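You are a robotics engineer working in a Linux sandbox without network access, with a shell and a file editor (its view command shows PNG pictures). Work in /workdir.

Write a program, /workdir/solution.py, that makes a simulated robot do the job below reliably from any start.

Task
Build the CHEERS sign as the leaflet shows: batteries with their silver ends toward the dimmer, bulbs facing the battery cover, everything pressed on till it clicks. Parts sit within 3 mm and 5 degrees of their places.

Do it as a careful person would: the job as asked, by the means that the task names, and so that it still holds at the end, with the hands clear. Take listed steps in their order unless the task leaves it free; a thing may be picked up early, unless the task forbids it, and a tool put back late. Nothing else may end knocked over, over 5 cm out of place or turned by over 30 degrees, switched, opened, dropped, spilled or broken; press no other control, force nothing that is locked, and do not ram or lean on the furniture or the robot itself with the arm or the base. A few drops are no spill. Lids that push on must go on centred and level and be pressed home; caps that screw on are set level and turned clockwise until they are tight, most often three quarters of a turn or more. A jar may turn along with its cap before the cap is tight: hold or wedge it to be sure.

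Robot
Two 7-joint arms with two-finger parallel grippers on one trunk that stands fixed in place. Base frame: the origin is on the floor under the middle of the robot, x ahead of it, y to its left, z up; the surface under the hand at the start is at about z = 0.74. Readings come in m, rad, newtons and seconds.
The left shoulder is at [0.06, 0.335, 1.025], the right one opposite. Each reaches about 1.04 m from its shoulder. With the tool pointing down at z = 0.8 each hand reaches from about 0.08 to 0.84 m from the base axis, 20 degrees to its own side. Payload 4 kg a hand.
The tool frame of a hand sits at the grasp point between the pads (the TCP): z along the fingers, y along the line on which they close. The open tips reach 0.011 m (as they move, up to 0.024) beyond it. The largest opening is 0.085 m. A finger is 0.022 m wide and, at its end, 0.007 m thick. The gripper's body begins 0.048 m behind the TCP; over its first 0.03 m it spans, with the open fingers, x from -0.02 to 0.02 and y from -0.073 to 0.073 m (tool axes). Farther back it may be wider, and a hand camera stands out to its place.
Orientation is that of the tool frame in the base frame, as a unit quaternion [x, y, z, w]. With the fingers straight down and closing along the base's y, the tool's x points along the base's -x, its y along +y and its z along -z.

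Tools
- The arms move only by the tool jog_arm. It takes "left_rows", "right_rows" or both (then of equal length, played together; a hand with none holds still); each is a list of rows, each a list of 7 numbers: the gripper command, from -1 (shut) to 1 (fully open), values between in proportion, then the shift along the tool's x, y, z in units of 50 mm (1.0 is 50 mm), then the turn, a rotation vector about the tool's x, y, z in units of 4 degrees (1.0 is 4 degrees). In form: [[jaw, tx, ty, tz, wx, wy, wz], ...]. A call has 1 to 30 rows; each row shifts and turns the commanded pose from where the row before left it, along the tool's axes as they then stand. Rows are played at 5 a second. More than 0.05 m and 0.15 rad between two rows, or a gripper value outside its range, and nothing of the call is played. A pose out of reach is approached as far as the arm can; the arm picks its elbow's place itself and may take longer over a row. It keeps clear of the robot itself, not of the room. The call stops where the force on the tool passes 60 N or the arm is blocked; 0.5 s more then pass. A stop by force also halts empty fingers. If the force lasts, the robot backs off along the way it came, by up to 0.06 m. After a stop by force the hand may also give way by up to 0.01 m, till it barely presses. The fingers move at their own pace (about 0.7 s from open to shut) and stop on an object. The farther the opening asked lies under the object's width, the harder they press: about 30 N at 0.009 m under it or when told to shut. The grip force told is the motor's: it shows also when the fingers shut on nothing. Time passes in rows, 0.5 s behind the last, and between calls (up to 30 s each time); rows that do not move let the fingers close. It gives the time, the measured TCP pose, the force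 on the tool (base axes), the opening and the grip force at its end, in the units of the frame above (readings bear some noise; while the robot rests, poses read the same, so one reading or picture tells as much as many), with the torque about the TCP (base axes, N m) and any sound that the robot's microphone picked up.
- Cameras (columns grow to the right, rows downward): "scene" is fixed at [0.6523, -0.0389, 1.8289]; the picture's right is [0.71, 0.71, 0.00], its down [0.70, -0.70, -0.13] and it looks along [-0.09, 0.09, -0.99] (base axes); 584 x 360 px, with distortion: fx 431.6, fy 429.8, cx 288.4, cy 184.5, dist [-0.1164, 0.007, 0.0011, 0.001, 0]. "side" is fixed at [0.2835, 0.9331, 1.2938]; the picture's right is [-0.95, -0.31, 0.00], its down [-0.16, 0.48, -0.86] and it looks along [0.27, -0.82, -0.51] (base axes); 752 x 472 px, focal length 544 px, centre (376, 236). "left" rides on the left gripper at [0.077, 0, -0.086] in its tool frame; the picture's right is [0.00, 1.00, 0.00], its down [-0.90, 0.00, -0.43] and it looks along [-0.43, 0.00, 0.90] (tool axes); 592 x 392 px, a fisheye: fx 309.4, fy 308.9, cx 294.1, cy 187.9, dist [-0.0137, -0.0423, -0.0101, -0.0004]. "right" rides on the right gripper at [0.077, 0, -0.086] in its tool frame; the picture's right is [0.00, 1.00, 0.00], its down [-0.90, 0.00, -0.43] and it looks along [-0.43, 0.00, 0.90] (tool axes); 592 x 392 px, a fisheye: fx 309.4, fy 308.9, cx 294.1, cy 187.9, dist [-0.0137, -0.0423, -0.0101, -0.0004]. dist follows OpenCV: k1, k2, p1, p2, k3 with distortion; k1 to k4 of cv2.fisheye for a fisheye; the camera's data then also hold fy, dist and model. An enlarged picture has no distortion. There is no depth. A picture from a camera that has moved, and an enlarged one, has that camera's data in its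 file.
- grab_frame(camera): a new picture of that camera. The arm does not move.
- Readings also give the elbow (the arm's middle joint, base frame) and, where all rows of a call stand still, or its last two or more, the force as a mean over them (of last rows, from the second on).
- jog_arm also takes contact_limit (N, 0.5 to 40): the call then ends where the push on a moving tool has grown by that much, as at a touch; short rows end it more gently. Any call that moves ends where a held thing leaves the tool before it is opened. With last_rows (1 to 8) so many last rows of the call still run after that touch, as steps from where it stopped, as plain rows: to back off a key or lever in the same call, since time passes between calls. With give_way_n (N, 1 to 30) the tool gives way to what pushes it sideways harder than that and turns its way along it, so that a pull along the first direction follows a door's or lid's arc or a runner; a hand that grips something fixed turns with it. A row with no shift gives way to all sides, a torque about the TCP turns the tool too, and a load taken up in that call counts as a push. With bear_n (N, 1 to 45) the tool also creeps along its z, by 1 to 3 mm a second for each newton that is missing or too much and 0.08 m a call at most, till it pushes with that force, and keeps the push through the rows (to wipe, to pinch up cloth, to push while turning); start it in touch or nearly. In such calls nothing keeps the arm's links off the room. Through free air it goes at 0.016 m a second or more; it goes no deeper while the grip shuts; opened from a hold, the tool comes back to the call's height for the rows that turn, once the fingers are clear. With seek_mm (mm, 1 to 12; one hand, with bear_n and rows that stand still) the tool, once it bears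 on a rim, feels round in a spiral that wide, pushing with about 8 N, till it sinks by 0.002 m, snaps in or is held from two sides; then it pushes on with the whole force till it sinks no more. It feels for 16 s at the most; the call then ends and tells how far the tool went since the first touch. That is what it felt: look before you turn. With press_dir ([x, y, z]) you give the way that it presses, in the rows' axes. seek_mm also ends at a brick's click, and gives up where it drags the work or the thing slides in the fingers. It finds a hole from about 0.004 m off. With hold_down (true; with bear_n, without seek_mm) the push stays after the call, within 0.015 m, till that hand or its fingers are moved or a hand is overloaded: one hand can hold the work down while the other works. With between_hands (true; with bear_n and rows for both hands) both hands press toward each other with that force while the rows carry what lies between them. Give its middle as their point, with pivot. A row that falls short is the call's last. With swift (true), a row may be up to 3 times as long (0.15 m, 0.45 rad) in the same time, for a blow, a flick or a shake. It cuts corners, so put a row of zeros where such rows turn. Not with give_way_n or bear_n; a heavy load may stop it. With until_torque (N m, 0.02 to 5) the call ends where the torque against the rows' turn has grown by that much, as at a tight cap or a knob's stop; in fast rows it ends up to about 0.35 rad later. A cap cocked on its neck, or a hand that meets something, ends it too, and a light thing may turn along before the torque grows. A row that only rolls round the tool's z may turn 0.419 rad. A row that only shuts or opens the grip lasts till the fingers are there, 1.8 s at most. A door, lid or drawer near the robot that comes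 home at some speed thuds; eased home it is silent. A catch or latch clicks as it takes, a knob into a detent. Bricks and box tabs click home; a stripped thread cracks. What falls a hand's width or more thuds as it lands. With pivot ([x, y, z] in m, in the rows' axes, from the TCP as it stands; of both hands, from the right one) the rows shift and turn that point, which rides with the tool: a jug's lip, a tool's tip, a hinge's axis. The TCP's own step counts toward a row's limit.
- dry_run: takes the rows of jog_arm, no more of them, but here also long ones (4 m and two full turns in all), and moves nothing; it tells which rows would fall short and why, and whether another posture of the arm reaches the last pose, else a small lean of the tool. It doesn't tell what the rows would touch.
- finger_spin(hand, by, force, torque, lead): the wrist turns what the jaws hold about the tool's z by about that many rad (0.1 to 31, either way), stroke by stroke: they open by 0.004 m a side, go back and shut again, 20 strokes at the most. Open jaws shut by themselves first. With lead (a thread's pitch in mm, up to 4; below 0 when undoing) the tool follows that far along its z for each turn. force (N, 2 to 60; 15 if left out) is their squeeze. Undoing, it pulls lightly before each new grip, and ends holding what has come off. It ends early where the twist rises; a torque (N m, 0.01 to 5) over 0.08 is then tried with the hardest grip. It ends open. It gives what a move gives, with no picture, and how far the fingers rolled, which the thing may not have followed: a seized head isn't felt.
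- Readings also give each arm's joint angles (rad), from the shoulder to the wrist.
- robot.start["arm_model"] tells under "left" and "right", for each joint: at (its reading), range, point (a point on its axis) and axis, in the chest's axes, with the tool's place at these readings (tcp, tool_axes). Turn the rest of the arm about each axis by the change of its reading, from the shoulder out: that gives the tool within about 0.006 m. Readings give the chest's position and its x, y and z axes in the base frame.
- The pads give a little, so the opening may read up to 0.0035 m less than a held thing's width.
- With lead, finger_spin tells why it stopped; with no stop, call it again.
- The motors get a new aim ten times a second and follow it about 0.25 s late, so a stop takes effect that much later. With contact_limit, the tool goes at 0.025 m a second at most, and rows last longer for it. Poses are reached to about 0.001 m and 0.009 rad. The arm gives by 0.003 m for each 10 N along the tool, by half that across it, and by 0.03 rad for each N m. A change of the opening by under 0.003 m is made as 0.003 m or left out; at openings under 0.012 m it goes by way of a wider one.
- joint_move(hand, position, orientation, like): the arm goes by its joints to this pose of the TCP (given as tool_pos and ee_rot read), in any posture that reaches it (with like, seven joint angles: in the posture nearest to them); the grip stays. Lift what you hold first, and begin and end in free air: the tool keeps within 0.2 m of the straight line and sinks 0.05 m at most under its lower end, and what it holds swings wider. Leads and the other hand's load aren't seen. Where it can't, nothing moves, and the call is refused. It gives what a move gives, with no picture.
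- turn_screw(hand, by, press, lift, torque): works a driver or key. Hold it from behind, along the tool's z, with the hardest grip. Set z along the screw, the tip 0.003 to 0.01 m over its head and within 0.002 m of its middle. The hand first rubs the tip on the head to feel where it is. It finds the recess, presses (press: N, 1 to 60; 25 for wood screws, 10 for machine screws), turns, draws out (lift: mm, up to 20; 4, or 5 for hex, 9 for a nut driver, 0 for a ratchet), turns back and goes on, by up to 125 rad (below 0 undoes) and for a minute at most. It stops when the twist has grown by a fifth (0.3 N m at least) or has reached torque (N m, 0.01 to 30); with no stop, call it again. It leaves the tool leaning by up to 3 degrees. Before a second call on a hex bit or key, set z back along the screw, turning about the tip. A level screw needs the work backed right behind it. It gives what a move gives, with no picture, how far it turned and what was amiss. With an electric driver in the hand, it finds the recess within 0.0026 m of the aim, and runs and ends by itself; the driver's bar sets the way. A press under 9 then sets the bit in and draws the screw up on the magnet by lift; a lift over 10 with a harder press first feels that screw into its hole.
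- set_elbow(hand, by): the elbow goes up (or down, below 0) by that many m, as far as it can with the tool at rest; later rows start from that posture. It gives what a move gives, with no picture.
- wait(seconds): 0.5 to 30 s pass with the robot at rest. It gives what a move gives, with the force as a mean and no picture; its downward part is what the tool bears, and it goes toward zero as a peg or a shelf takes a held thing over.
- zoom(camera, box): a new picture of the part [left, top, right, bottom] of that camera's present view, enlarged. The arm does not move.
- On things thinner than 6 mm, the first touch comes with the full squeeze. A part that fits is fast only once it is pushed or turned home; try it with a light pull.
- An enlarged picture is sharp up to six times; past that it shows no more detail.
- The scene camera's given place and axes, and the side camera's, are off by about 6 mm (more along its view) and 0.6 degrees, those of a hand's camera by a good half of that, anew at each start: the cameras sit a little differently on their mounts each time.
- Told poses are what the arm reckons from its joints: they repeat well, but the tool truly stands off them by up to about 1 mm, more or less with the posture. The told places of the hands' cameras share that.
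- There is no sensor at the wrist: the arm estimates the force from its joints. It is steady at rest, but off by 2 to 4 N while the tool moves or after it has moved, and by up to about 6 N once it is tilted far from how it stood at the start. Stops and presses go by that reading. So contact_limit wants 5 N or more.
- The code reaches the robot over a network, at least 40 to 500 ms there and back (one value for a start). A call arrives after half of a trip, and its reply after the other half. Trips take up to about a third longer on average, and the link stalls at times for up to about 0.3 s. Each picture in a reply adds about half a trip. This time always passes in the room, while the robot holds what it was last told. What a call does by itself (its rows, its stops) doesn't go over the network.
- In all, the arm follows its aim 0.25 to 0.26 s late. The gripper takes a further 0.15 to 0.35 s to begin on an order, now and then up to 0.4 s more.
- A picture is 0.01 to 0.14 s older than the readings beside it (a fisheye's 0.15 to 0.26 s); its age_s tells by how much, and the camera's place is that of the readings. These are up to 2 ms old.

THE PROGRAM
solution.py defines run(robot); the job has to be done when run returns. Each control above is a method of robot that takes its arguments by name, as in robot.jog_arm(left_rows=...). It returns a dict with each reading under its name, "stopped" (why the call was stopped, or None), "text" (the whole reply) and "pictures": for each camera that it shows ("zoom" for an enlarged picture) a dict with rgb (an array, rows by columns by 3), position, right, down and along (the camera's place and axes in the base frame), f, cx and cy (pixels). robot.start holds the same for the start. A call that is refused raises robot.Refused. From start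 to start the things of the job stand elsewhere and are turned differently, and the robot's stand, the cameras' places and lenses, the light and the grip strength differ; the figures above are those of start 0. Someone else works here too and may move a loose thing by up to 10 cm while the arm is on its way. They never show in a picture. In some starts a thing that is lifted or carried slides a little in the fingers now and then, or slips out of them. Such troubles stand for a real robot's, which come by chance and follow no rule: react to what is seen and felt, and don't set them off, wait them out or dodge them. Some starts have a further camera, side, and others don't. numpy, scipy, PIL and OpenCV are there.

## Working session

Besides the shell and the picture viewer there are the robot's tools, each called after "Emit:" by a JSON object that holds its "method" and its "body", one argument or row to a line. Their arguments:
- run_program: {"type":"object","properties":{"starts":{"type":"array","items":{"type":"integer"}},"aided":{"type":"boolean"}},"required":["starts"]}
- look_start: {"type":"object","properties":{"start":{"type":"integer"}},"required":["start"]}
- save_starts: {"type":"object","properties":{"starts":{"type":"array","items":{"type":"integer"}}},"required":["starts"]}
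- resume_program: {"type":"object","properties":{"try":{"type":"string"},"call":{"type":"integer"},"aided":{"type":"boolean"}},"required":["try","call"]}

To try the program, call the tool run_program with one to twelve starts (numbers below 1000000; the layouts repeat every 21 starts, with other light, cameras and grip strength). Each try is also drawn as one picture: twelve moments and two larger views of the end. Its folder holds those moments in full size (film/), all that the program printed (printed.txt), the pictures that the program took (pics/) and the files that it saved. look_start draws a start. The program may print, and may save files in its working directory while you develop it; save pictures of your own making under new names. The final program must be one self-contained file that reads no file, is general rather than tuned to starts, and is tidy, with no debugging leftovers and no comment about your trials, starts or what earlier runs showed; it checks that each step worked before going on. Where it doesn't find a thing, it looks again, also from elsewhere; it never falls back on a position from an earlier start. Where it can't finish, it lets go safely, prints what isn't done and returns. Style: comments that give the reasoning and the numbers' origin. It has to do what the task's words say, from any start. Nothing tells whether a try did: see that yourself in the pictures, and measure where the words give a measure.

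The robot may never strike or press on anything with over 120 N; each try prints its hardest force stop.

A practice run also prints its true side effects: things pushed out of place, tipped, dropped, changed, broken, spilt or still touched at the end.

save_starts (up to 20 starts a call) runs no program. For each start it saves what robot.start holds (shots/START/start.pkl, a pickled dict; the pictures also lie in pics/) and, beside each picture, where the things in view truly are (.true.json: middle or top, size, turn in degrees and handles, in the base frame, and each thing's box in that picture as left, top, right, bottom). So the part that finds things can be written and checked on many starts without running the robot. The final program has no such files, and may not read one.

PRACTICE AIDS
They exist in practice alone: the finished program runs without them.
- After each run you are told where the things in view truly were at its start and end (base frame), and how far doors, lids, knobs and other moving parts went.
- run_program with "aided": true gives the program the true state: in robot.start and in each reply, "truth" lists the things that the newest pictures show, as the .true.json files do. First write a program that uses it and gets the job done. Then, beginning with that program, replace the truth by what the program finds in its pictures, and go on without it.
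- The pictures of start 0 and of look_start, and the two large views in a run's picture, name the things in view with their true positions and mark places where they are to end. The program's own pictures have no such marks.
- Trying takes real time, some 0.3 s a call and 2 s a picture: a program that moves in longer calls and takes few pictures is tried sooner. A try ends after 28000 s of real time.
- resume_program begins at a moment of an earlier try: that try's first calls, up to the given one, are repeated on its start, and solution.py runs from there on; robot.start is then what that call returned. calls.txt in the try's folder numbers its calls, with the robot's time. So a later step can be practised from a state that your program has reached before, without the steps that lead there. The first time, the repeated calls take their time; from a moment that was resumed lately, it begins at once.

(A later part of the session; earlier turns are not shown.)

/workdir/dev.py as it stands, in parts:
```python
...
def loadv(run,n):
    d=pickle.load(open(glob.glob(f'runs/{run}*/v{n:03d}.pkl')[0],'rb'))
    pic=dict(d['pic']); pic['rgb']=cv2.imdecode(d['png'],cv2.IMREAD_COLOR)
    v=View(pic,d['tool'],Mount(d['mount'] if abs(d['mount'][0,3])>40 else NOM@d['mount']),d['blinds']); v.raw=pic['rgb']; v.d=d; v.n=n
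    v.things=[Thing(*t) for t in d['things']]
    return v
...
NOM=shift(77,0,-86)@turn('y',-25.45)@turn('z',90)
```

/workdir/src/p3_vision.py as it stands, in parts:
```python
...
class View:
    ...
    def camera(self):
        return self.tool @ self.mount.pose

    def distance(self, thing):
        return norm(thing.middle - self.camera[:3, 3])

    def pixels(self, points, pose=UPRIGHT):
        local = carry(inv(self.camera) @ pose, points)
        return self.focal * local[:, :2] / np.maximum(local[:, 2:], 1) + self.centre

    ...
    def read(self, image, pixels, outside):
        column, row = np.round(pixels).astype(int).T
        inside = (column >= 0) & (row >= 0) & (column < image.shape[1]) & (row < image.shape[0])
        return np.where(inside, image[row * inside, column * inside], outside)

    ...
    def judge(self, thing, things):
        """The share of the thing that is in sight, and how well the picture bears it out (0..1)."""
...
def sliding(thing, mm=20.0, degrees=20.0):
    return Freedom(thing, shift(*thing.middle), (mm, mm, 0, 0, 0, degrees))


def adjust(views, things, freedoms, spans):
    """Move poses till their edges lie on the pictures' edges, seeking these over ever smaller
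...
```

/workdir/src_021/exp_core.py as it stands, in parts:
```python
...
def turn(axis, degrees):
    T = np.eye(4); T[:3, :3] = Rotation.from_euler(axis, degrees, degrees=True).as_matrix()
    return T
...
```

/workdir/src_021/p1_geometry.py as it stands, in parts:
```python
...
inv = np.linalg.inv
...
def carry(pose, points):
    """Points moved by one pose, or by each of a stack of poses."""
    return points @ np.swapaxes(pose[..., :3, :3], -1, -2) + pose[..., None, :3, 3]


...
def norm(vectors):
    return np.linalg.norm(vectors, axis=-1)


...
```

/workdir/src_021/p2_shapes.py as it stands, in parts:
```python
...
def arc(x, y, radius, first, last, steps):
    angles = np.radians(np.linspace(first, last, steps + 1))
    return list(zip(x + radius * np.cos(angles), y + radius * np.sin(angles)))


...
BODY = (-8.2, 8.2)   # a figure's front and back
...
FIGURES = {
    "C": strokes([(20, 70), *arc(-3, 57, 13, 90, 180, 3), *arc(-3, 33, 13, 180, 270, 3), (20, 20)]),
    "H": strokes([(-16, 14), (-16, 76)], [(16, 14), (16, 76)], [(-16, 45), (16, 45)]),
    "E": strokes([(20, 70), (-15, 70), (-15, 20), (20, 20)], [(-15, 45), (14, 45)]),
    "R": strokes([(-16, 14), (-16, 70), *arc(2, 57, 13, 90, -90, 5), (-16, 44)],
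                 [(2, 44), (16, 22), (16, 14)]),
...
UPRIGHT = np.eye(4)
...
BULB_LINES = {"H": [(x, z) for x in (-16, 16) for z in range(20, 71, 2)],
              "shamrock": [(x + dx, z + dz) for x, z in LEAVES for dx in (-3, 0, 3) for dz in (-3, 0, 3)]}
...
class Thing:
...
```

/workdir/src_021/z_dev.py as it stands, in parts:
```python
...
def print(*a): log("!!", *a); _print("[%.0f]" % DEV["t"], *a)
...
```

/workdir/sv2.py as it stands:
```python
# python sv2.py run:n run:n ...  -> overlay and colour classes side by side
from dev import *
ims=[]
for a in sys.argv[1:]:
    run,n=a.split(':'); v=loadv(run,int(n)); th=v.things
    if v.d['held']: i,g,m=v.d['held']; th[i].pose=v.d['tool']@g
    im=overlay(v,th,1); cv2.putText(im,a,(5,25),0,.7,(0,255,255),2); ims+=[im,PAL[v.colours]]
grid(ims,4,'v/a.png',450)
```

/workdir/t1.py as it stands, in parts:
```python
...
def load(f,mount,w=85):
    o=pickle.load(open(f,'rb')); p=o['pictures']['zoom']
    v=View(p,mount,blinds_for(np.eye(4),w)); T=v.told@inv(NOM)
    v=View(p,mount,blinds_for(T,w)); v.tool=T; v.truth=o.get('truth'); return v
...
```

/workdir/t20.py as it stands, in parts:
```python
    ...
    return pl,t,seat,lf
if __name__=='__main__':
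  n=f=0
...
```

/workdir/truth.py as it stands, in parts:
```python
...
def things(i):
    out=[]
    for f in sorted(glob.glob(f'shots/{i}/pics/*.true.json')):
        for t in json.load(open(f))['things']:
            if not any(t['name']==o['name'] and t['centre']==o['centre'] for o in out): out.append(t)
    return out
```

```bash
cd /workdir && export OMP_NUM_THREADS=1 && python lg.py 021_start55 2126 9999 | cut -c1-160 | head -110; python lg.py 021_start55 508 660 all | cut -c1-200
```

```text
== runs/021_start55
[2126.9] TAKE left E [407. 199.8 778. ] yaw 120.2 std pinch 0 slant 0 lean 0 open 32
[2158.9] v135 grip [ 0.1 -1.6 18. ] d [ 0.3 -1.6 3.6] [ 0.1 0.1 -0.1] 0.34 0.92 w 17.5
[2170.4] v136 grip [-4.9 -1.4 21.8] d [-5. 0.2 3.8] [ 0.1 0. -0. ] 0.25 0.97 w 17.5
[2174.7] lower h 6.6 False err [-0.1 0.1] [0.2 0.1 0.2]
[2177.6] press 25 {} False [ 1. -0.4 6.3]
[2184.3] lower h 6.5 False err [0.3 0.1] [-0.1 0.2 -0.3]
[2195.3] ~ jog_arm {'bear_n': 25, 'seek_mm': 4} the left tool went since the first touch: [-0.0005, -0.0067, -0.0104] / stopped in row 10 (left hand): it sank a
[2195.3] press 25 {'seek_mm': 4} False [-0.2 -6.5 -4. ]
[2198.2] press 30 {} False [ 0.4 -6.6 -4.2]
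[2216.6] ~ jog_arm {'bear_n': 25, 'seek_mm': 5} the left tool went since the first touch: [-0.0044, -0.0076, -0.0018] / stopped in row 10 (left hand): it sank a
[2216.6] press 25 {'seek_mm': 5} False [-4.2 -8.1 -1.8]
[2219.5] press 35 {} False [-2.6 -9.3 -6.5]
[2221.4] !! Setback: the E does not click home
[2224.2] PUT E [403.5 159.5 778. ] yaw 120.0 std
[2247.5] IDENTIFY E [403.5 159.5 778. ] yaw 120.0 std
[2254.2] TAKE left E [404. 157.3 778. ] yaw 120.4 std pinch 0 slant 0 lean 0 open 32
[2285.4] v142 grip [-0.5 -1.6 14.2] d [-0.1 -1.6 -0. ] [ 0. 0.1 -0.1] 0.32 0.94 w 17.5
[2297.6] v143 grip [-6. -1.4 17.8] d [-5.5 0.2 3.6] [ 0. 0. -0.] 0.25 0.96 w 17.5
[2304.8] press 25 {} False [ 0.9 -0.1 6.4]
[2323.9] ~ jog_arm {'bear_n': 25, 'seek_mm': 4} the left tool went since the first touch: [-0.0002, -0.007, -0.0106] / stopped in row 10 (left hand): it sank an
[2323.9] press 25 {'seek_mm': 4} False [-0.1 -6.8 -4.1]
[2326.8] press 30 {} False [ 0.3 -7. -4.2]
[2330.2] !! Setback: the E has slid too far in the fingers
[2332.8] PUT E [403.5 159.3 778. ] yaw 120.0 std
[2358.4] TAKE left E [403.5 159.3 778. ] yaw 120.0 std pinch 0 slant 0 lean 0 open 32
[2362.9] v147 * moved E [406.1 153.2 778. ] yaw 120.3 std [ 2.6 -6.1 0. ]
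[2387.2] v148 grip [ 1.4 -1.6 13.9] d [ 1.7 -1.6 -0. ] [ 0. 0.1 -0.1] 0.35 0.92 w 17.5
[2398.9] v149 grip [-3.6 -1.5 17.6] d [-5. 0.2 3.7] [ 0.1 0. -0. ] 0.25 0.97 w 17.5
[2403.5] lower h 6.8 False err [-0.4 0.3] [0.1 0.1 0. ]
[2406.4] press 25 {} False [0.4 0.6 6.6]
[2413.2] lower h 6.6 False err [ 0.4 -0.1] [ 0. 0. -0.]
[2423.0] ~ jog_arm {'bear_n': 25, 'seek_mm': 4} the left tool went since the first touch: [-0.0002, -0.0059, -0.0105] / stopped in row 10 (left hand): it sank a
[2423.0] press 25 {'seek_mm': 4} False [-0.2 -6.2 -3.8]
[2425.9] press 30 {} False [-0.1 -6.2 -3.8]
[2449.6] ~ jog_arm {'bear_n': 25, 'seek_mm': 5} the left tool went since the first touch: [-0.0054, -0.008, -0.0036]
[2449.6] press 25 {'seek_mm': 5} False [-4.8 -8.2 -3. ]
[2452.5] press 35 {} False [-4. -8.8 -7.5]
[2454.6] !! Setback: the E does not click home
[2456.2] PUT E [403.5 159.5 778. ] yaw 120.0 std
[2468.6] v152 base True [ 0. 0. 0. 0. 0. -0.] 0.16 0.19
[2468.6] v152 grip [-2. -1.4 17.6] d [ 2.6 -0. 0. ] [-0.1 0.1 -0.1] 0.47 0.70 w 17.5 UNTRUSTED
[2482.2] IDENTIFY E [403.5 159.5 778. ] yaw 120.0 std
[2489.1] v153 * moved E [406.8 156.7 778. ] yaw 119.9 std [ 3.3 -2.8 0. ]
[2489.1] TAKE left E [406.8 156.7 778. ] yaw 119.9 std pinch 0 slant 0 lean 0 open 32
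[2496.4] v154 base True [ 0. -0. 0. 0. 0. 0.] 0.16 0.51
[2520.4] v155 grip [ 0.7 -1.6 14. ] d [ 0.1 -1.6 -0. ] [ 0. 0.1 -0.1] 0.34 0.93 w 17.5
[2532.4] v156 grip [-4.5 -1.5 17.7] d [-5.3 0.2 3.7] [ 0. 0. -0.] 0.25 0.98 w 17.5
[2536.8] lower h 6.9 False err [-0.1 0.5] [0.1 0.1 0.3]
[2539.7] press 25 {} False [0.8 0.7 6.9]
[2546.5] lower h 6.9 False err [0.4 0. ] [-0.1 -0.1 -0.3]
[2557.8] ~ jog_arm {'bear_n': 25, 'seek_mm': 4} the left tool went since the first touch: [0.0003, -0.0062, -0.0107] / stopped in row 10 (left hand): it sank an
[2557.8] press 25 {'seek_mm': 4} False [ 0.1 -6.5 -4.2]
[2560.7] press 30 {} False [ 0.5 -6.6 -4.3]
[2578.9] ~ jog_arm {'bear_n': 25, 'seek_mm': 5} the left tool went since the first touch: [-0.0029, -0.0085, -0.0019] / stopped in row 10 (left hand): it sank a
[2578.9] press 25 {'seek_mm': 5} False [-3.3 -9.6 -1.8]
[2581.9] press 35 {} False [-1.8 -9.9 -7. ]
[2584.0] !! Setback: the E does not click home
[2586.6] PUT E [399.9 159. 778. ] yaw 120.0 std
[2610.2] IDENTIFY E [399.9 159. 778. ] yaw 120.0 std
[2616.9] TAKE left E [401.4 157.2 778. ] yaw 120.6 std pinch 0 slant 0 lean 0 open 32
[2648.0] v162 grip [ 0.1 -1.9 22.8] d [ 0.2 -1.9 8.6] [ 0.2 0. -0.1] 0.34 0.91 w 17.5
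[2663.8] lower h 10.5 False err [0.6 0.5] [0. 0.1 0.4]
[2681.7] ~ jog_arm {'bear_n': 25, 'seek_mm': 3} the left tool went since the first touch: [0.0009, -0.0005, -0.0002]
[2681.7] press 25 {'seek_mm': 3} False [ 1.1 -0.3 3.1]
[2684.7] press 25 {} False [ 1.8 -1.5 2.1]
[2708.5] ~ jog_arm {'bear_n': 25, 'seek_mm': 4} the left tool went since the first touch: [-0.0014, 0.0, -0.0006]
[2708.5] press 25 {'seek_mm': 4} False [-1.5 -1. 2.3]
[2711.4] press 30 {} False [-0.7 -1.1 0.9]
[2718.0] lower h 1.0 False err [ 0.6 -1.8] [-0.1 -0.1 -0.3]
[2735.5] ~ jog_arm {'bear_n': 25, 'seek_mm': 5} the left tool went since the first touch: [-0.0015, 0.0011, 0.0009]
[2735.5] press 25 {'seek_mm': 5} False [-1.1 -0.6 1.6]
[2738.5] press 35 {} False [-0.6 -0.9 0.5]
[2740.2] !! Setback: the E does not click home
[2742.9] PUT E [400.2 158.9 778. ] yaw 120.0 std
[2766.1] IDENTIFY E [400.2 158.9 778. ] yaw 120.0 std
[2772.8] TAKE left E [401.4 159.2 778. ] yaw 120.3 std pinch 0 slant 0 lean 0 open 32
[2821.1] lower h 9.9 False err [ 0.3 -0.5] [-0. 0. -0.]
[2825.5] ~ jog_arm {'bear_n': 25, 'seek_mm': 3} the left tool went since the first touch: [0.0008, -0.0015, -0.0103] / stopped in row 10 (left hand): it sank an
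[2825.5] press 25 {'seek_mm': 3} False [ 0.9 -1.9 -0.4]
[2828.4] press 25 {} False [ 1. -1.9 -0.4]
[2835.0] lower h 1.4 False err [-0.2 -1.6] [-0.4 -0.2 -0. ]
[2852.5] ~ jog_arm {'bear_n': 25, 'seek_mm': 4} the left tool went since the first touch: [0.0006, -0.001, -0.0002]
[2852.5] press 25 {'seek_mm': 4} False [ 0.5 -3.1 0.6]
[2855.4] press 30 {} False [ 0.8 -2.6 -0.7]
[2862.0] lower h 1.4 False err [ 0.1 -1.6] [-0.5 -0.3 -0.1]
[2879.5] ~ jog_arm {'bear_n': 25, 'seek_mm': 5} the left tool went since the first touch: [-0.0033, -0.0007, -0.0003]
[2879.5] press 25 {'seek_mm': 5} False [-2.9 -2.5 0.6]
[2882.4] press 35 {} False [-1.7 -1. -9. ]
[2884.6] !! Setback: the E does not click home
[2887.2] PUT E [399.6 158.9 778. ] yaw 120.0 std
[2896.9] v173 grip [-4.5 -1.4 15.1] d [-2.9 0.2 0. ] [-0.1 0. -0. ] 0.42 0.67 w 17.5 UNTRUSTED
[2910.6] IDENTIFY E [399.6 158.9 778. ] yaw 120.0 std
[2917.0] v174 - lost E [403.8 153.4 778. ] yaw 121.1 std
[2917.0] v174 + new E [404.3 152.7 778. ] yaw -58.9 std 0.93 0.84
[2917.0] TAKE left E [404.3 152.7 778. ] yaw -58.9 std pinch 0 slant 0 lean 0 open 32
[2944.3] v176 grip [ 0.4 -0.2 18.5] d [ 0.2 -0.2 4.2] [ 0.1 -0. -0. ] 0.37 0.96 w 17.5
[2969.2] TAKE left R [435.3 310.5 750.6] yaw 104.6 down pinch 1 slant 0 lean 0 open 61
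[2996.7] PUT R [400.8 203.2 750.6] yaw 150.0 down
[3016.2] TAKE left R [400.8 203.2 750.6] yaw 150.0 down pinch 1 slant 33 lean 0 open 61
[3040.9] PUT R [400.8 163.2 778. ] yaw -150.0 std
[3065.8] TAKE left R [400.8 163.2 778. ] yaw -150.0 std pinch 0 slant 0 lean 0 open 32
[3125.6] TAKE left S [641.6 625.7 750.6] yaw -30.8 down pinch 1 slant 33 lean 0 open 61
[3160.5] PUT S [396.4 241.7 778. ] yaw 0.0 std
[3185.8] TAKE left S [396.4 241.7 778. ] yaw 0.0 std pinch 0 slant 0 lean 0 open 32
[3224.4] v190 grip [-1.2 0.2 32.4] d [-1.3 0.2 18.5] [-0.1 0. -0. ] 0.39 0.95 w 17.5 UNTRUSTED
[3224.4] !! Setback: the S has slid too far in the fingers
[3226.9] PUT S [396.4 81.6 778. ] yaw 0.0 std
[3248.7] TAKE left S [396.4 81.6 778. ] yaw 0.0 std pinch 0 slant 0 lean 0 open 32
[3300.0] TAKE right shamrock [ 526. -215.7 750.7] yaw 80.0 down pinch 1 slant 33 lean 0 open 61
== runs/021_start55
[ 508.9] confirmed cover after 1
[ 508.9] TAKE right knob [ 664.7 -108.5 748.6] yaw 10.6 std pinch 0 slant 0 lean 0 open 36
[ 522.9] v41 - lost knob [ 664.7 -108.5 748.6] yaw 10.6 std
[ 522.9] v41 + new knob [678.6 -47.9 748.6] yaw -6.6 std 1.00 0.97
[ 522.9] !! Setback: the knob is not where it was
[ 522.9] TAKE right knob [678.6 -47.9 748.6] yaw -6.6 std pinch 0 slant 0 lean 0 open 36
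[ 539.5] lower h 0.3 True err [-0.2 0. ] [ 0.2 0.3 -0. ]
[ 543.2] FIT knob
[ 554.8] lower h -0.3 False err [0.2 0.1] [-0.1 0.1 -0.2]
[ 560.1] ~ jog_arm {'contact_limit': 6} stopped in row 5 (right hand): touch
[ 560.1] lower h 15.8 False err [-0.2 -0.2] [-0.1 0.1 -0.1]
[ 567.3] ~ jog_arm {'bear_n': 25, 'seek_mm': 3} the right tool went since the first touch: [0.002, 0.0005, -0.013] / stopped in row 10 (right hand): it sank and bears aga
[ 567.3] press 25 {'seek_mm': 3} False [2.6 1. 1.9]
[ 570.3] press 25 {} False [ 7.3 2.1 -1.5]
[ 577.2] lower h 0.0 False err [ 0.2 -0.1] [-0.2 0.3 -0.2]
[ 592.5] ~ jog_arm {'bear_n': 25, 'seek_mm': 4} the right tool went since the first touch: [0.0002, 0.0096, -0.0018]
[ 592.5] press 25 {'seek_mm': 4} False [ 0.5 9.5 -1.6]
[ 595.4] press 30 {} False [ 2. 10.6 -2.7]
[ 602.1] lower h 0.1 False err [0.1 0.4] [ 0.1 0.1 -0.2]
[ 616.2] ~ jog_arm {'bear_n': 25, 'seek_mm': 5} the right tool went since the first touch: [0.0119, -0.0014, 0.0]
[ 616.2] press 25 {'seek_mm': 5} False [11.9 -1.4 -2.7]
[ 619.1] press 35 {} False [11.9 -1.5 -2.8]
[ 621.0] !! Setback: the knob does not click home
[ 622.6] PUT knob [374.1 80.5 748.6] yaw -150.0 std
[ 636.5] lower h 1.2 False err [0.4 0.6] [ 0. 0. -0.3]
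[ 640.2] IDENTIFY knob [374.1 80.5 748.6] yaw -150.0 std
[ 653.9] v48 - lost knob [388.3 89.1 748.6] yaw -152.7 std
[ 653.9] v48 + new knob [388.3 89.4 748.6] yaw 8.8 std 1.00 0.83
[ 653.9] TAKE right knob [388.3 89.4 748.6] yaw 8.8 std pinch 0 slant 0 lean 0 open 32
```

```bash
cd /workdir && export OMP_NUM_THREADS=1 && python sv2.py 021_start55:133 021_start55:140 021_start55:153 021_start55:174 021_start50:94 021_start50:103 && python lg.py 021_start55 2100 2130 all | cut -c1-150
```

```text
== runs/021_start55
[2107.1] ~ jog_arm {'contact_limit': 6} stopped in row 10 (left hand): touch
[2107.1] lower h 2.3 False err [-0.3 0.2] [ 0.1 -0. 0. ]
[2110.8] IDENTIFY E [406.4 200.2 778. ] yaw 120.0 std
[2126.9] TAKE left E [407. 199.8 778. ] yaw 120.2 std pinch 0 slant 0 lean 0 open 32
```

View /workdir/v/a.png

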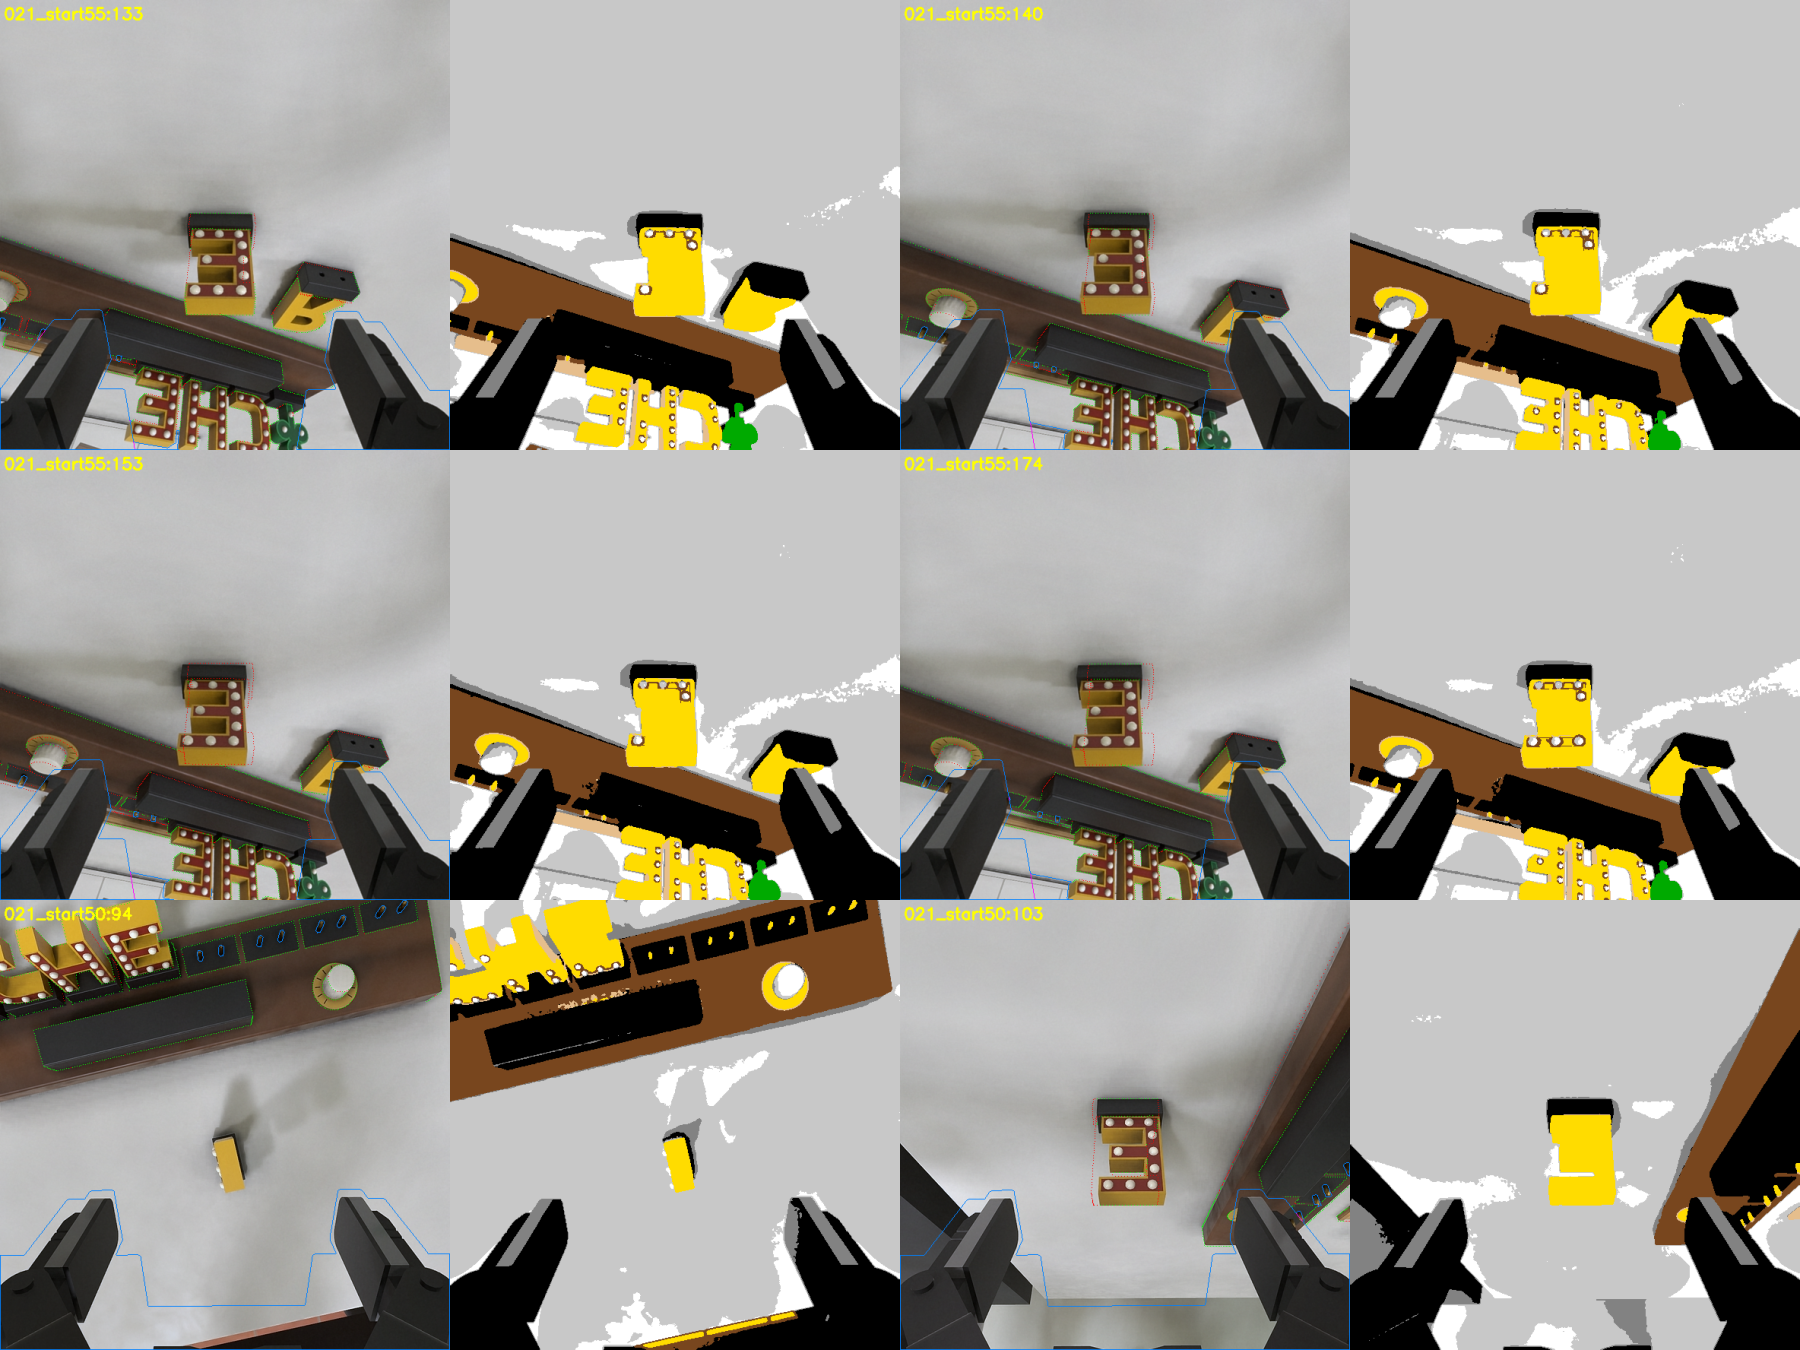

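```bash
cd /workdir && export OMP_NUM_THREADS=1 && ls runs | sed 's/_start.*//' | uniq -c | tr '\n' ' '; du -sh runs; df -h . | tail -1
cat > t23.py <<'EOF'
# collect views in which a figure's face (front or back) is seen within 50 degrees
from dev import *
out=[]
for f in sorted(glob.glob('runs/01[2-9]*/v*.pkl')+glob.glob('runs/02*/v*.pkl')):
    d=pickle.load(open(f,'rb')); M=d['mount'] if abs(d['mount'][0,3])>40 else NOM@d['mount']; cam=d['tool']@M
    for i,t in enumerate(d['things']):
        if t[0] not in FIGURES or d['held'] and d['held'][0]==i: continue
        th=Thing(*t); line=cam[:3,3]-th.middle; dist=norm(line); eye=line@th.pose[:3,:3]/dist
        loc=carry(inv(cam),th.middle)[0]
        if abs(eye[1])<.6 or dist>600 or loc[2]<50 or max(abs(loc[0]/loc[2]),abs(loc[1]/loc[2]))>.5: continue
        out.append((f,i,t[0],t[2] is not None,round(th.pose[2,1],2),round(eye[1],2),round(dist)))
pickle.dump(out,open('faces.pkl','wb'))
print(Counter((k,fit,'flat' if abs(u)>.5 else 'edge','front' if e<0 else 'back') for f,i,k,fit,u,e,d in out))
EOF
time python t23.py
```

```text
      1 002       1 003       1 004       1 005       1 006       1 007      12 008       1 009       1 010       1 011       1 012       6 013       1 014       1 015       6 016       6 017       6 018      12 019      12 020      12 021 7.1G	runs
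/dev/vda        252G  8.7G   73G  11% /
Counter({('E', False, 'flat', 'back'): 712, ('shamrock', False, 'flat', 'front'): 629, ('shamrock', False, 'flat', 'back'): 537, ('R', False, 'flat', 'back'): 536, ('S', False, 'flat', 'back'): 454, ('H', False, 'flat', 'back'): 269, ('C', False, 'flat', 'back'): 229, ('E', True, 'edge', 'front'): 40, ('H', True, 'edge', 'front'): 36, ('C', True, 'edge', 'front'): 31, ('shamrock', True, 'edge', 'front'): 21, ('E', False, 'edge', 'back'): 19, ('E', False, 'flat', 'front'): 12, ('shamrock', True, 'edge', 'back'): 10, ('R', True, 'edge', 'front'): 8, ('H', False, 'flat', 'front'): 7, ('C', False, 'edge', 'back'): 6, ('shamrock', False, 'edge', 'back'): 6, ('H', False, 'edge', 'back'): 5, ('S', True, 'edge', 'front'): 3, ('C', False, 'flat', 'front'): 3, ('S', False, 'edge', 'back'): 3, ('C', True, 'edge', 'back'): 2, ('S', False, 'flat', 'front'): 1, ('R', False, 'flat', 'front'): 1, ('R', False, 'edge', 'back'): 1})
real	0m13.388s
user	0m2.661s
sys	0m1.973s
```

```bash
cd /workdir && export OMP_NUM_THREADS=1 && cat > t24.py <<'EOF'
from dev import *
import random
F=pickle.load(open('faces.pkl','rb')); random.seed(1); random.shuffle(F)
cnt=Counter(); sel=[]
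for r in F:
    key=(r[2],r[3],abs(r[4])>.5,r[5]<0); cnt[key]+=1
    if cnt[key]<=45: sel.append(r)
sel.sort()
data=[]
last=None
for f,i,k,fit,u,e,dist in sel:
    if f!=last:
        v=loadv(f.split('/')[1],int(f[-7:-4])); last=f
        if v.d['held']: j,g,m=v.d['held']; v.things[j].pose=v.d['tool']@g
        img=np.where(v.blind, np.nan, cv2.GaussianBlur(v.rgb.min(2), (0, 0), 1) + 0.01).astype(np.float32)
    th=v.things[i]; p0=th.pose
    rec=dict(f=f,k=k,fit=fit,u=u,e=e,dist=dist,faces=[],match=[])
    for flip in (UPRIGHT,turn('z',180)):
        th.pose=p0@flip
        adjust([v],v.things,[sliding(th)],(6,3,1.5,1))
        s,m=v.judge(th,v.things); rec['match'].append((s,m))
        eye=(v.camera[:3,3]-th.middle)@th.pose[:3,:3]/v.distance(th)
        xs,zs=np.meshgrid(np.arange(-32,32.1,.5),np.arange(6,86.1,.5))
        P=np.c_[xs.ravel(),np.full(xs.size,BODY[int(eye[1]>0)]),zs.ravel()]
        rec['faces'].append(v.read(img,v.pixels(P,th.pose),np.nan).reshape(xs.shape).astype(np.float16))
    th.pose=p0; data.append(rec)
pickle.dump(data,open('faces2.pkl','wb')); print(len(data))
EOF
time python t24.py
```

```text
530
real	0m56.985s
user	0m56.525s
sys	0m1.473s
```

```bash
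cd /workdir && export OMP_NUM_THREADS=1 && cat > t25.py <<'EOF'
from dev import *
D=pickle.load(open('faces2.pkl','rb'))
PATHS={"C":[[(20, 70), *arc(-3, 57, 13, 90, 180, 3), *arc(-3, 33, 13, 180, 270, 3), (20, 20)]],
"H":[[(-16, 14), (-16, 76)], [(16, 14), (16, 76)], [(-16, 45), (16, 45)]],
"E":[[(20, 70), (-15, 70), (-15, 20), (20, 20)], [(-15, 45), (14, 45)]],
"R":[[(-16, 14), (-16, 70), *arc(2, 57, 13, 90, -90, 5), (-16, 44)],[(2, 44), (16, 22), (16, 14)]],
"S":[[(19, 70), *arc(-3, 57.5, 12.5, 90, 270, 5), *arc(3, 32.5, 12.5, 90, -90, 5),(-19, 20)]]}
def line(paths): return np.vstack([np.linspace(a,b,int(norm(np.subtract(b,a))/2)+1,endpoint=False) for p in paths for a,b in zip(p,p[1:])])
L={k:line(p) for k,p in PATHS.items()}; L['shamrock']=np.array(BULB_LINES['shamrock'])
GRID=np.array([(x,z) for x in range(-18,19,2) for z in range(18,73,2)])
def rd(face,P): return face[np.round((P[:,1]-6)*2).astype(int),np.round((P[:,0]+32)*2).astype(int)].astype(float)
def meas(face,P,nb,pc):
    peaks=rd(face,P)/np.max([rd(face,P+o) for o in nb],0)
    return np.nan if np.isnan(peaks).mean()>.3 else np.nanpercentile(peaks,pc)
N2=[(0,5.5),(0,-5.5)]; N4=N2+[(5.5,0),(-5.5,0)]; ND=[(4,4),(4,-4),(-4,4),(-4,-4)]
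if __name__=='__main__':
  for name,fn in [('line2',lambda f,k:meas(f,L[k],N2,90)),('line4',lambda f,k:meas(f,L[k],N4,90)),('lineD',lambda f,k:meas(f,L[k],ND,90)),('grid4 97',lambda f,k:meas(f,GRID,N4,97)),('gridD 97',lambda f,k:meas(f,GRID,ND,97)),('gridD 98',lambda f,k:meas(f,GRID,ND,98))]:
    print('==',name)
    for k in FIGURES:
        s=''
        for front in (True,False):
            for j in (0,1):
                X=np.array([fn(r['faces'][j],k) for r in D if r['k']==k and (r['e']<0)==front and abs(r['e'])>=.65 and r['match'][0][1]>.6 and r['match'][j][1]>.6 and r['match'][0][0]>.7]); X=X[np.isfinite(X)]
                s+=' | %s%d n%2d '%('F' if front else 'B',j,len(X))+(np.array2string(np.percentile(X,(0,10,90,100)),precision=2) if len(X) else '')
        print('%-8s'%k,s)
EOF
python t25.py
```

```text
== line2
C         | F0 n17 [2.88 2.96 4.31 4.43] | F1 n 1 [1.34 1.34 1.34 1.34] | B0 n40 [0.98 0.99 1.01 1.03] | B1 n14 [0.99 1.   1.06 1.14]
H         | F0 n20 [1.   3.1  4.44 4.94] | F1 n20 [1.   3.1  4.69 4.96] | B0 n44 [1.   1.   1.02 3.86] | B1 n44 [1.   1.   1.02 3.86]
E         | F0 n25 [1.05 2.71 4.18 4.61] | F1 n21 [2.18 2.22 3.38 3.73] | B0 n46 [0.98 0.99 3.15 3.31] | B1 n46 [0.96 0.99 3.61 3.83]
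R         | F0 n 5 [3.44 3.47 4.19 4.43] | F1 n 5 [2.11 2.18 3.09 3.45] | B0 n28 [0.97 1.   1.03 1.03] | B1 n26 [1.   1.01 1.03 1.06]
S         | F0 n 1 [0.99 0.99 0.99 0.99] | F1 n 1 [1. 1. 1. 1.] | B0 n27 [0.96 0.98 1.02 1.02] | B1 n 8 [1.   1.01 1.21 1.26]
shamrock  | F0 n52 [1.89 1.93 3.87 4.07] | F1 n52 [1.89 1.93 3.87 4.07] | B0 n39 [0.98 0.99 1.02 2.86] | B1 n39 [0.98 0.99 1.02 2.86]
== line4
C         | F0 n17 [2.31 2.36 3.46 3.58] | F1 n 1 [1.05 1.05 1.05 1.05] | B0 n40 [0.78 0.82 0.97 0.99] | B1 n14 [0.94 0.95 0.99 1.  ]
H         | F0 n20 [0.9  1.5  3.01 3.84] | F1 n20 [0.9  1.57 3.03 3.84] | B0 n44 [0.82 0.86 0.95 2.8 ] | B1 n44 [0.82 0.86 0.95 2.94]
E         | F0 n23 [1.   2.19 3.17 4.11] | F1 n21 [1.87 2.09 3.08 3.52] | B0 n46 [0.85 0.88 2.73 2.84] | B1 n46 [0.83 0.89 3.07 3.37]
R         | F0 n 5 [2.3  2.36 3.12 3.52] | F1 n 5 [1.23 1.37 2.26 2.67] | B0 n28 [0.87 0.9  0.97 0.98] | B1 n26 [0.9  0.92 0.99 1.  ]
S         | F0 n 1 [0.95 0.95 0.95 0.95] | F1 n 1 [0.97 0.97 0.97 0.97] | B0 n27 [0.83 0.91 0.97 0.98] | B1 n 8 [0.85 0.9  1.   1.  ]
shamrock  | F0 n52 [1.87 1.9  2.64 3.  ] | F1 n52 [1.87 1.9  2.64 3.  ] | B0 n39 [0.96 0.98 1.01 2.01] | B1 n39 [0.96 0.98 1.01 2.01]
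== lineD
C         | F0 n18 [2.93 3.12 4.92 4.94] | F1 n 1 [1.5 1.5 1.5 1.5] | B0 n40 [0.81 0.85 0.99 1.  ] | B1 n14 [0.96 0.97 0.99 1.  ]
H         | F0 n20 [0.98 2.19 3.76 4.5 ] | F1 n20 [0.98 2.27 3.78 5.22] | B0 n44 [0.86 0.92 1.01 4.41] | B1 n44 [0.87 0.92 1.01 4.41]
E         | F0 n24 [1.   3.35 5.19 6.17] | F1 n21 [2.49 3.13 4.63 4.75] | B0 n46 [0.9  0.93 4.01 4.25] | B1 n46 [0.88 0.92 4.39 4.63]
R         | F0 n 5 [2.72 2.79 3.66 3.92] | F1 n 5 [2.05 2.06 3.04 3.43] | B0 n28 [0.88 0.9  0.99 1.  ] | B1 n26 [0.95 0.96 1.   1.01]
S         | F0 n 1 [0.97 0.97 0.97 0.97] | F1 n 1 [0.98 0.98 0.98 0.98] | B0 n27 [0.85 0.9  1.   1.01] | B1 n 8 [0.89 0.9  0.99 1.  ]
shamrock  | F0 n52 [2.02 2.11 3.5  3.64] | F1 n52 [2.02 2.11 3.5  3.64] | B0 n39 [0.96 0.98 1.   3.06] | B1 n39 [0.96 0.98 1.   3.06]
== grid4 97
C         | F0 n20 [1.41 1.78 3.11 3.5 ] | F1 n 1 [2.47 2.47 2.47 2.47] | B0 n39 [0.95 0.98 1.01 1.03] | B1 n14 [0.97 0.98 1.01 1.01]
H         | F0 n20 [1.   1.36 2.85 3.67] | F1 n20 [1.   1.36 2.85 3.67] | B0 n44 [1.   1.   1.04 2.85] | B1 n44 [1.   1.   1.04 2.85]
E         | F0 n25 [1.03 1.8  3.07 3.83] | F1 n21 [1.78 1.95 3.03 3.63] | B0 n46 [0.99 1.   2.81 3.01] | B1 n46 [0.99 1.   3.21 3.45]
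R         | F0 n 5 [2.08 2.11 2.83 3.16] | F1 n 5 [2.15 2.16 2.77 3.11] | B0 n28 [1.   1.01 1.11 1.15] | B1 n26 [1.   1.04 1.12 1.15]
S         | F0 n 1 [1.08 1.08 1.08 1.08] | F1 n 1 [1.04 1.04 1.04 1.04] | B0 n27 [0.99 1.   1.07 1.08] | B1 n 8 [1.   1.   1.05 1.05]
shamrock  | F0 n52 [1.16 1.71 2.32 2.37] | F1 n52 [1.16 1.71 2.32 2.37] | B0 n39 [0.99 1.   1.02 2.16] | B1 n39 [0.99 1.   1.02 2.16]
== gridD 97
C         | F0 n20 [1.75 1.94 3.55 3.68] | F1 n 1 [2.8 2.8 2.8 2.8] | B0 n39 [0.96 0.99 1.08 1.14] | B1 n14 [0.98 1.   1.05 1.07]
H         | F0 n20 [1.02 1.8  3.39 4.22] | F1 n20 [1.02 1.8  3.39 4.22] | B0 n44 [1.01 1.05 1.25 4.14] | B1 n44 [1.01 1.05 1.25 4.14]
E         | F0 n25 [1.06 2.61 4.01 4.8 ] | F1 n21 [2.36 2.98 3.79 4.46] | B0 n46 [1.03 1.04 3.77 4.11] | B1 n46 [1.02 1.03 3.45 3.84]
R         | F0 n 5 [2.58 2.6  3.26 3.54] | F1 n 5 [2.46 2.48 3.   3.23] | B0 n28 [1.01 1.02 1.18 1.31] | B1 n26 [1.02 1.07 1.17 1.19]
S         | F0 n 1 [1.42 1.42 1.42 1.42] | F1 n 1 [1.33 1.33 1.33 1.33] | B0 n27 [1.01 1.02 1.18 1.51] | B1 n 8 [1.05 1.06 1.34 1.52]
shamrock  | F0 n52 [1.42 1.59 2.69 2.85] | F1 n52 [1.42 1.59 2.69 2.85] | B0 n39 [0.99 1.   1.12 2.01] | B1 n39 [0.99 1.   1.12 2.01]
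== gridD 98
C         | F0 n20 [2.   2.37 4.07 4.17] | F1 n 1 [2.91 2.91 2.91 2.91] | B0 n39 [0.97 1.   1.16 1.18] | B1 n14 [0.99 1.01 1.1  1.1 ]
H         | F0 n20 [1.03 2.02 3.74 4.67] | F1 n20 [1.03 2.02 3.74 4.67] | B0 n44 [1.02 1.06 1.38 4.26] | B1 n44 [1.02 1.06 1.38 4.26]
E         | F0 n25 [1.08 3.06 4.33 5.11] | F1 n21 [2.82 3.29 4.18 4.68] | B0 n46 [1.04 1.05 4.07 4.17] | B1 n46 [1.03 1.04 3.92 4.15]
R         | F0 n 5 [2.86 2.91 3.52 3.78] | F1 n 5 [2.93 2.93 3.47 3.7 ] | B0 n28 [1.02 1.03 1.24 1.47] | B1 n26 [1.03 1.12 1.3  1.46]
S         | F0 n 1 [1.55 1.55 1.55 1.55] | F1 n 1 [1.39 1.39 1.39 1.39] | B0 n27 [1.02 1.03 1.25 1.69] | B1 n 8 [1.06 1.08 1.45 1.64]
shamrock  | F0 n52 [1.83 1.98 3.35 3.4 ] | F1 n52 [1.83 1.98 3.35 3.4 ] | B0 n39 [1.   1.01 1.22 2.66] | B1 n39 [1.   1.01 1.22 2.66]
```

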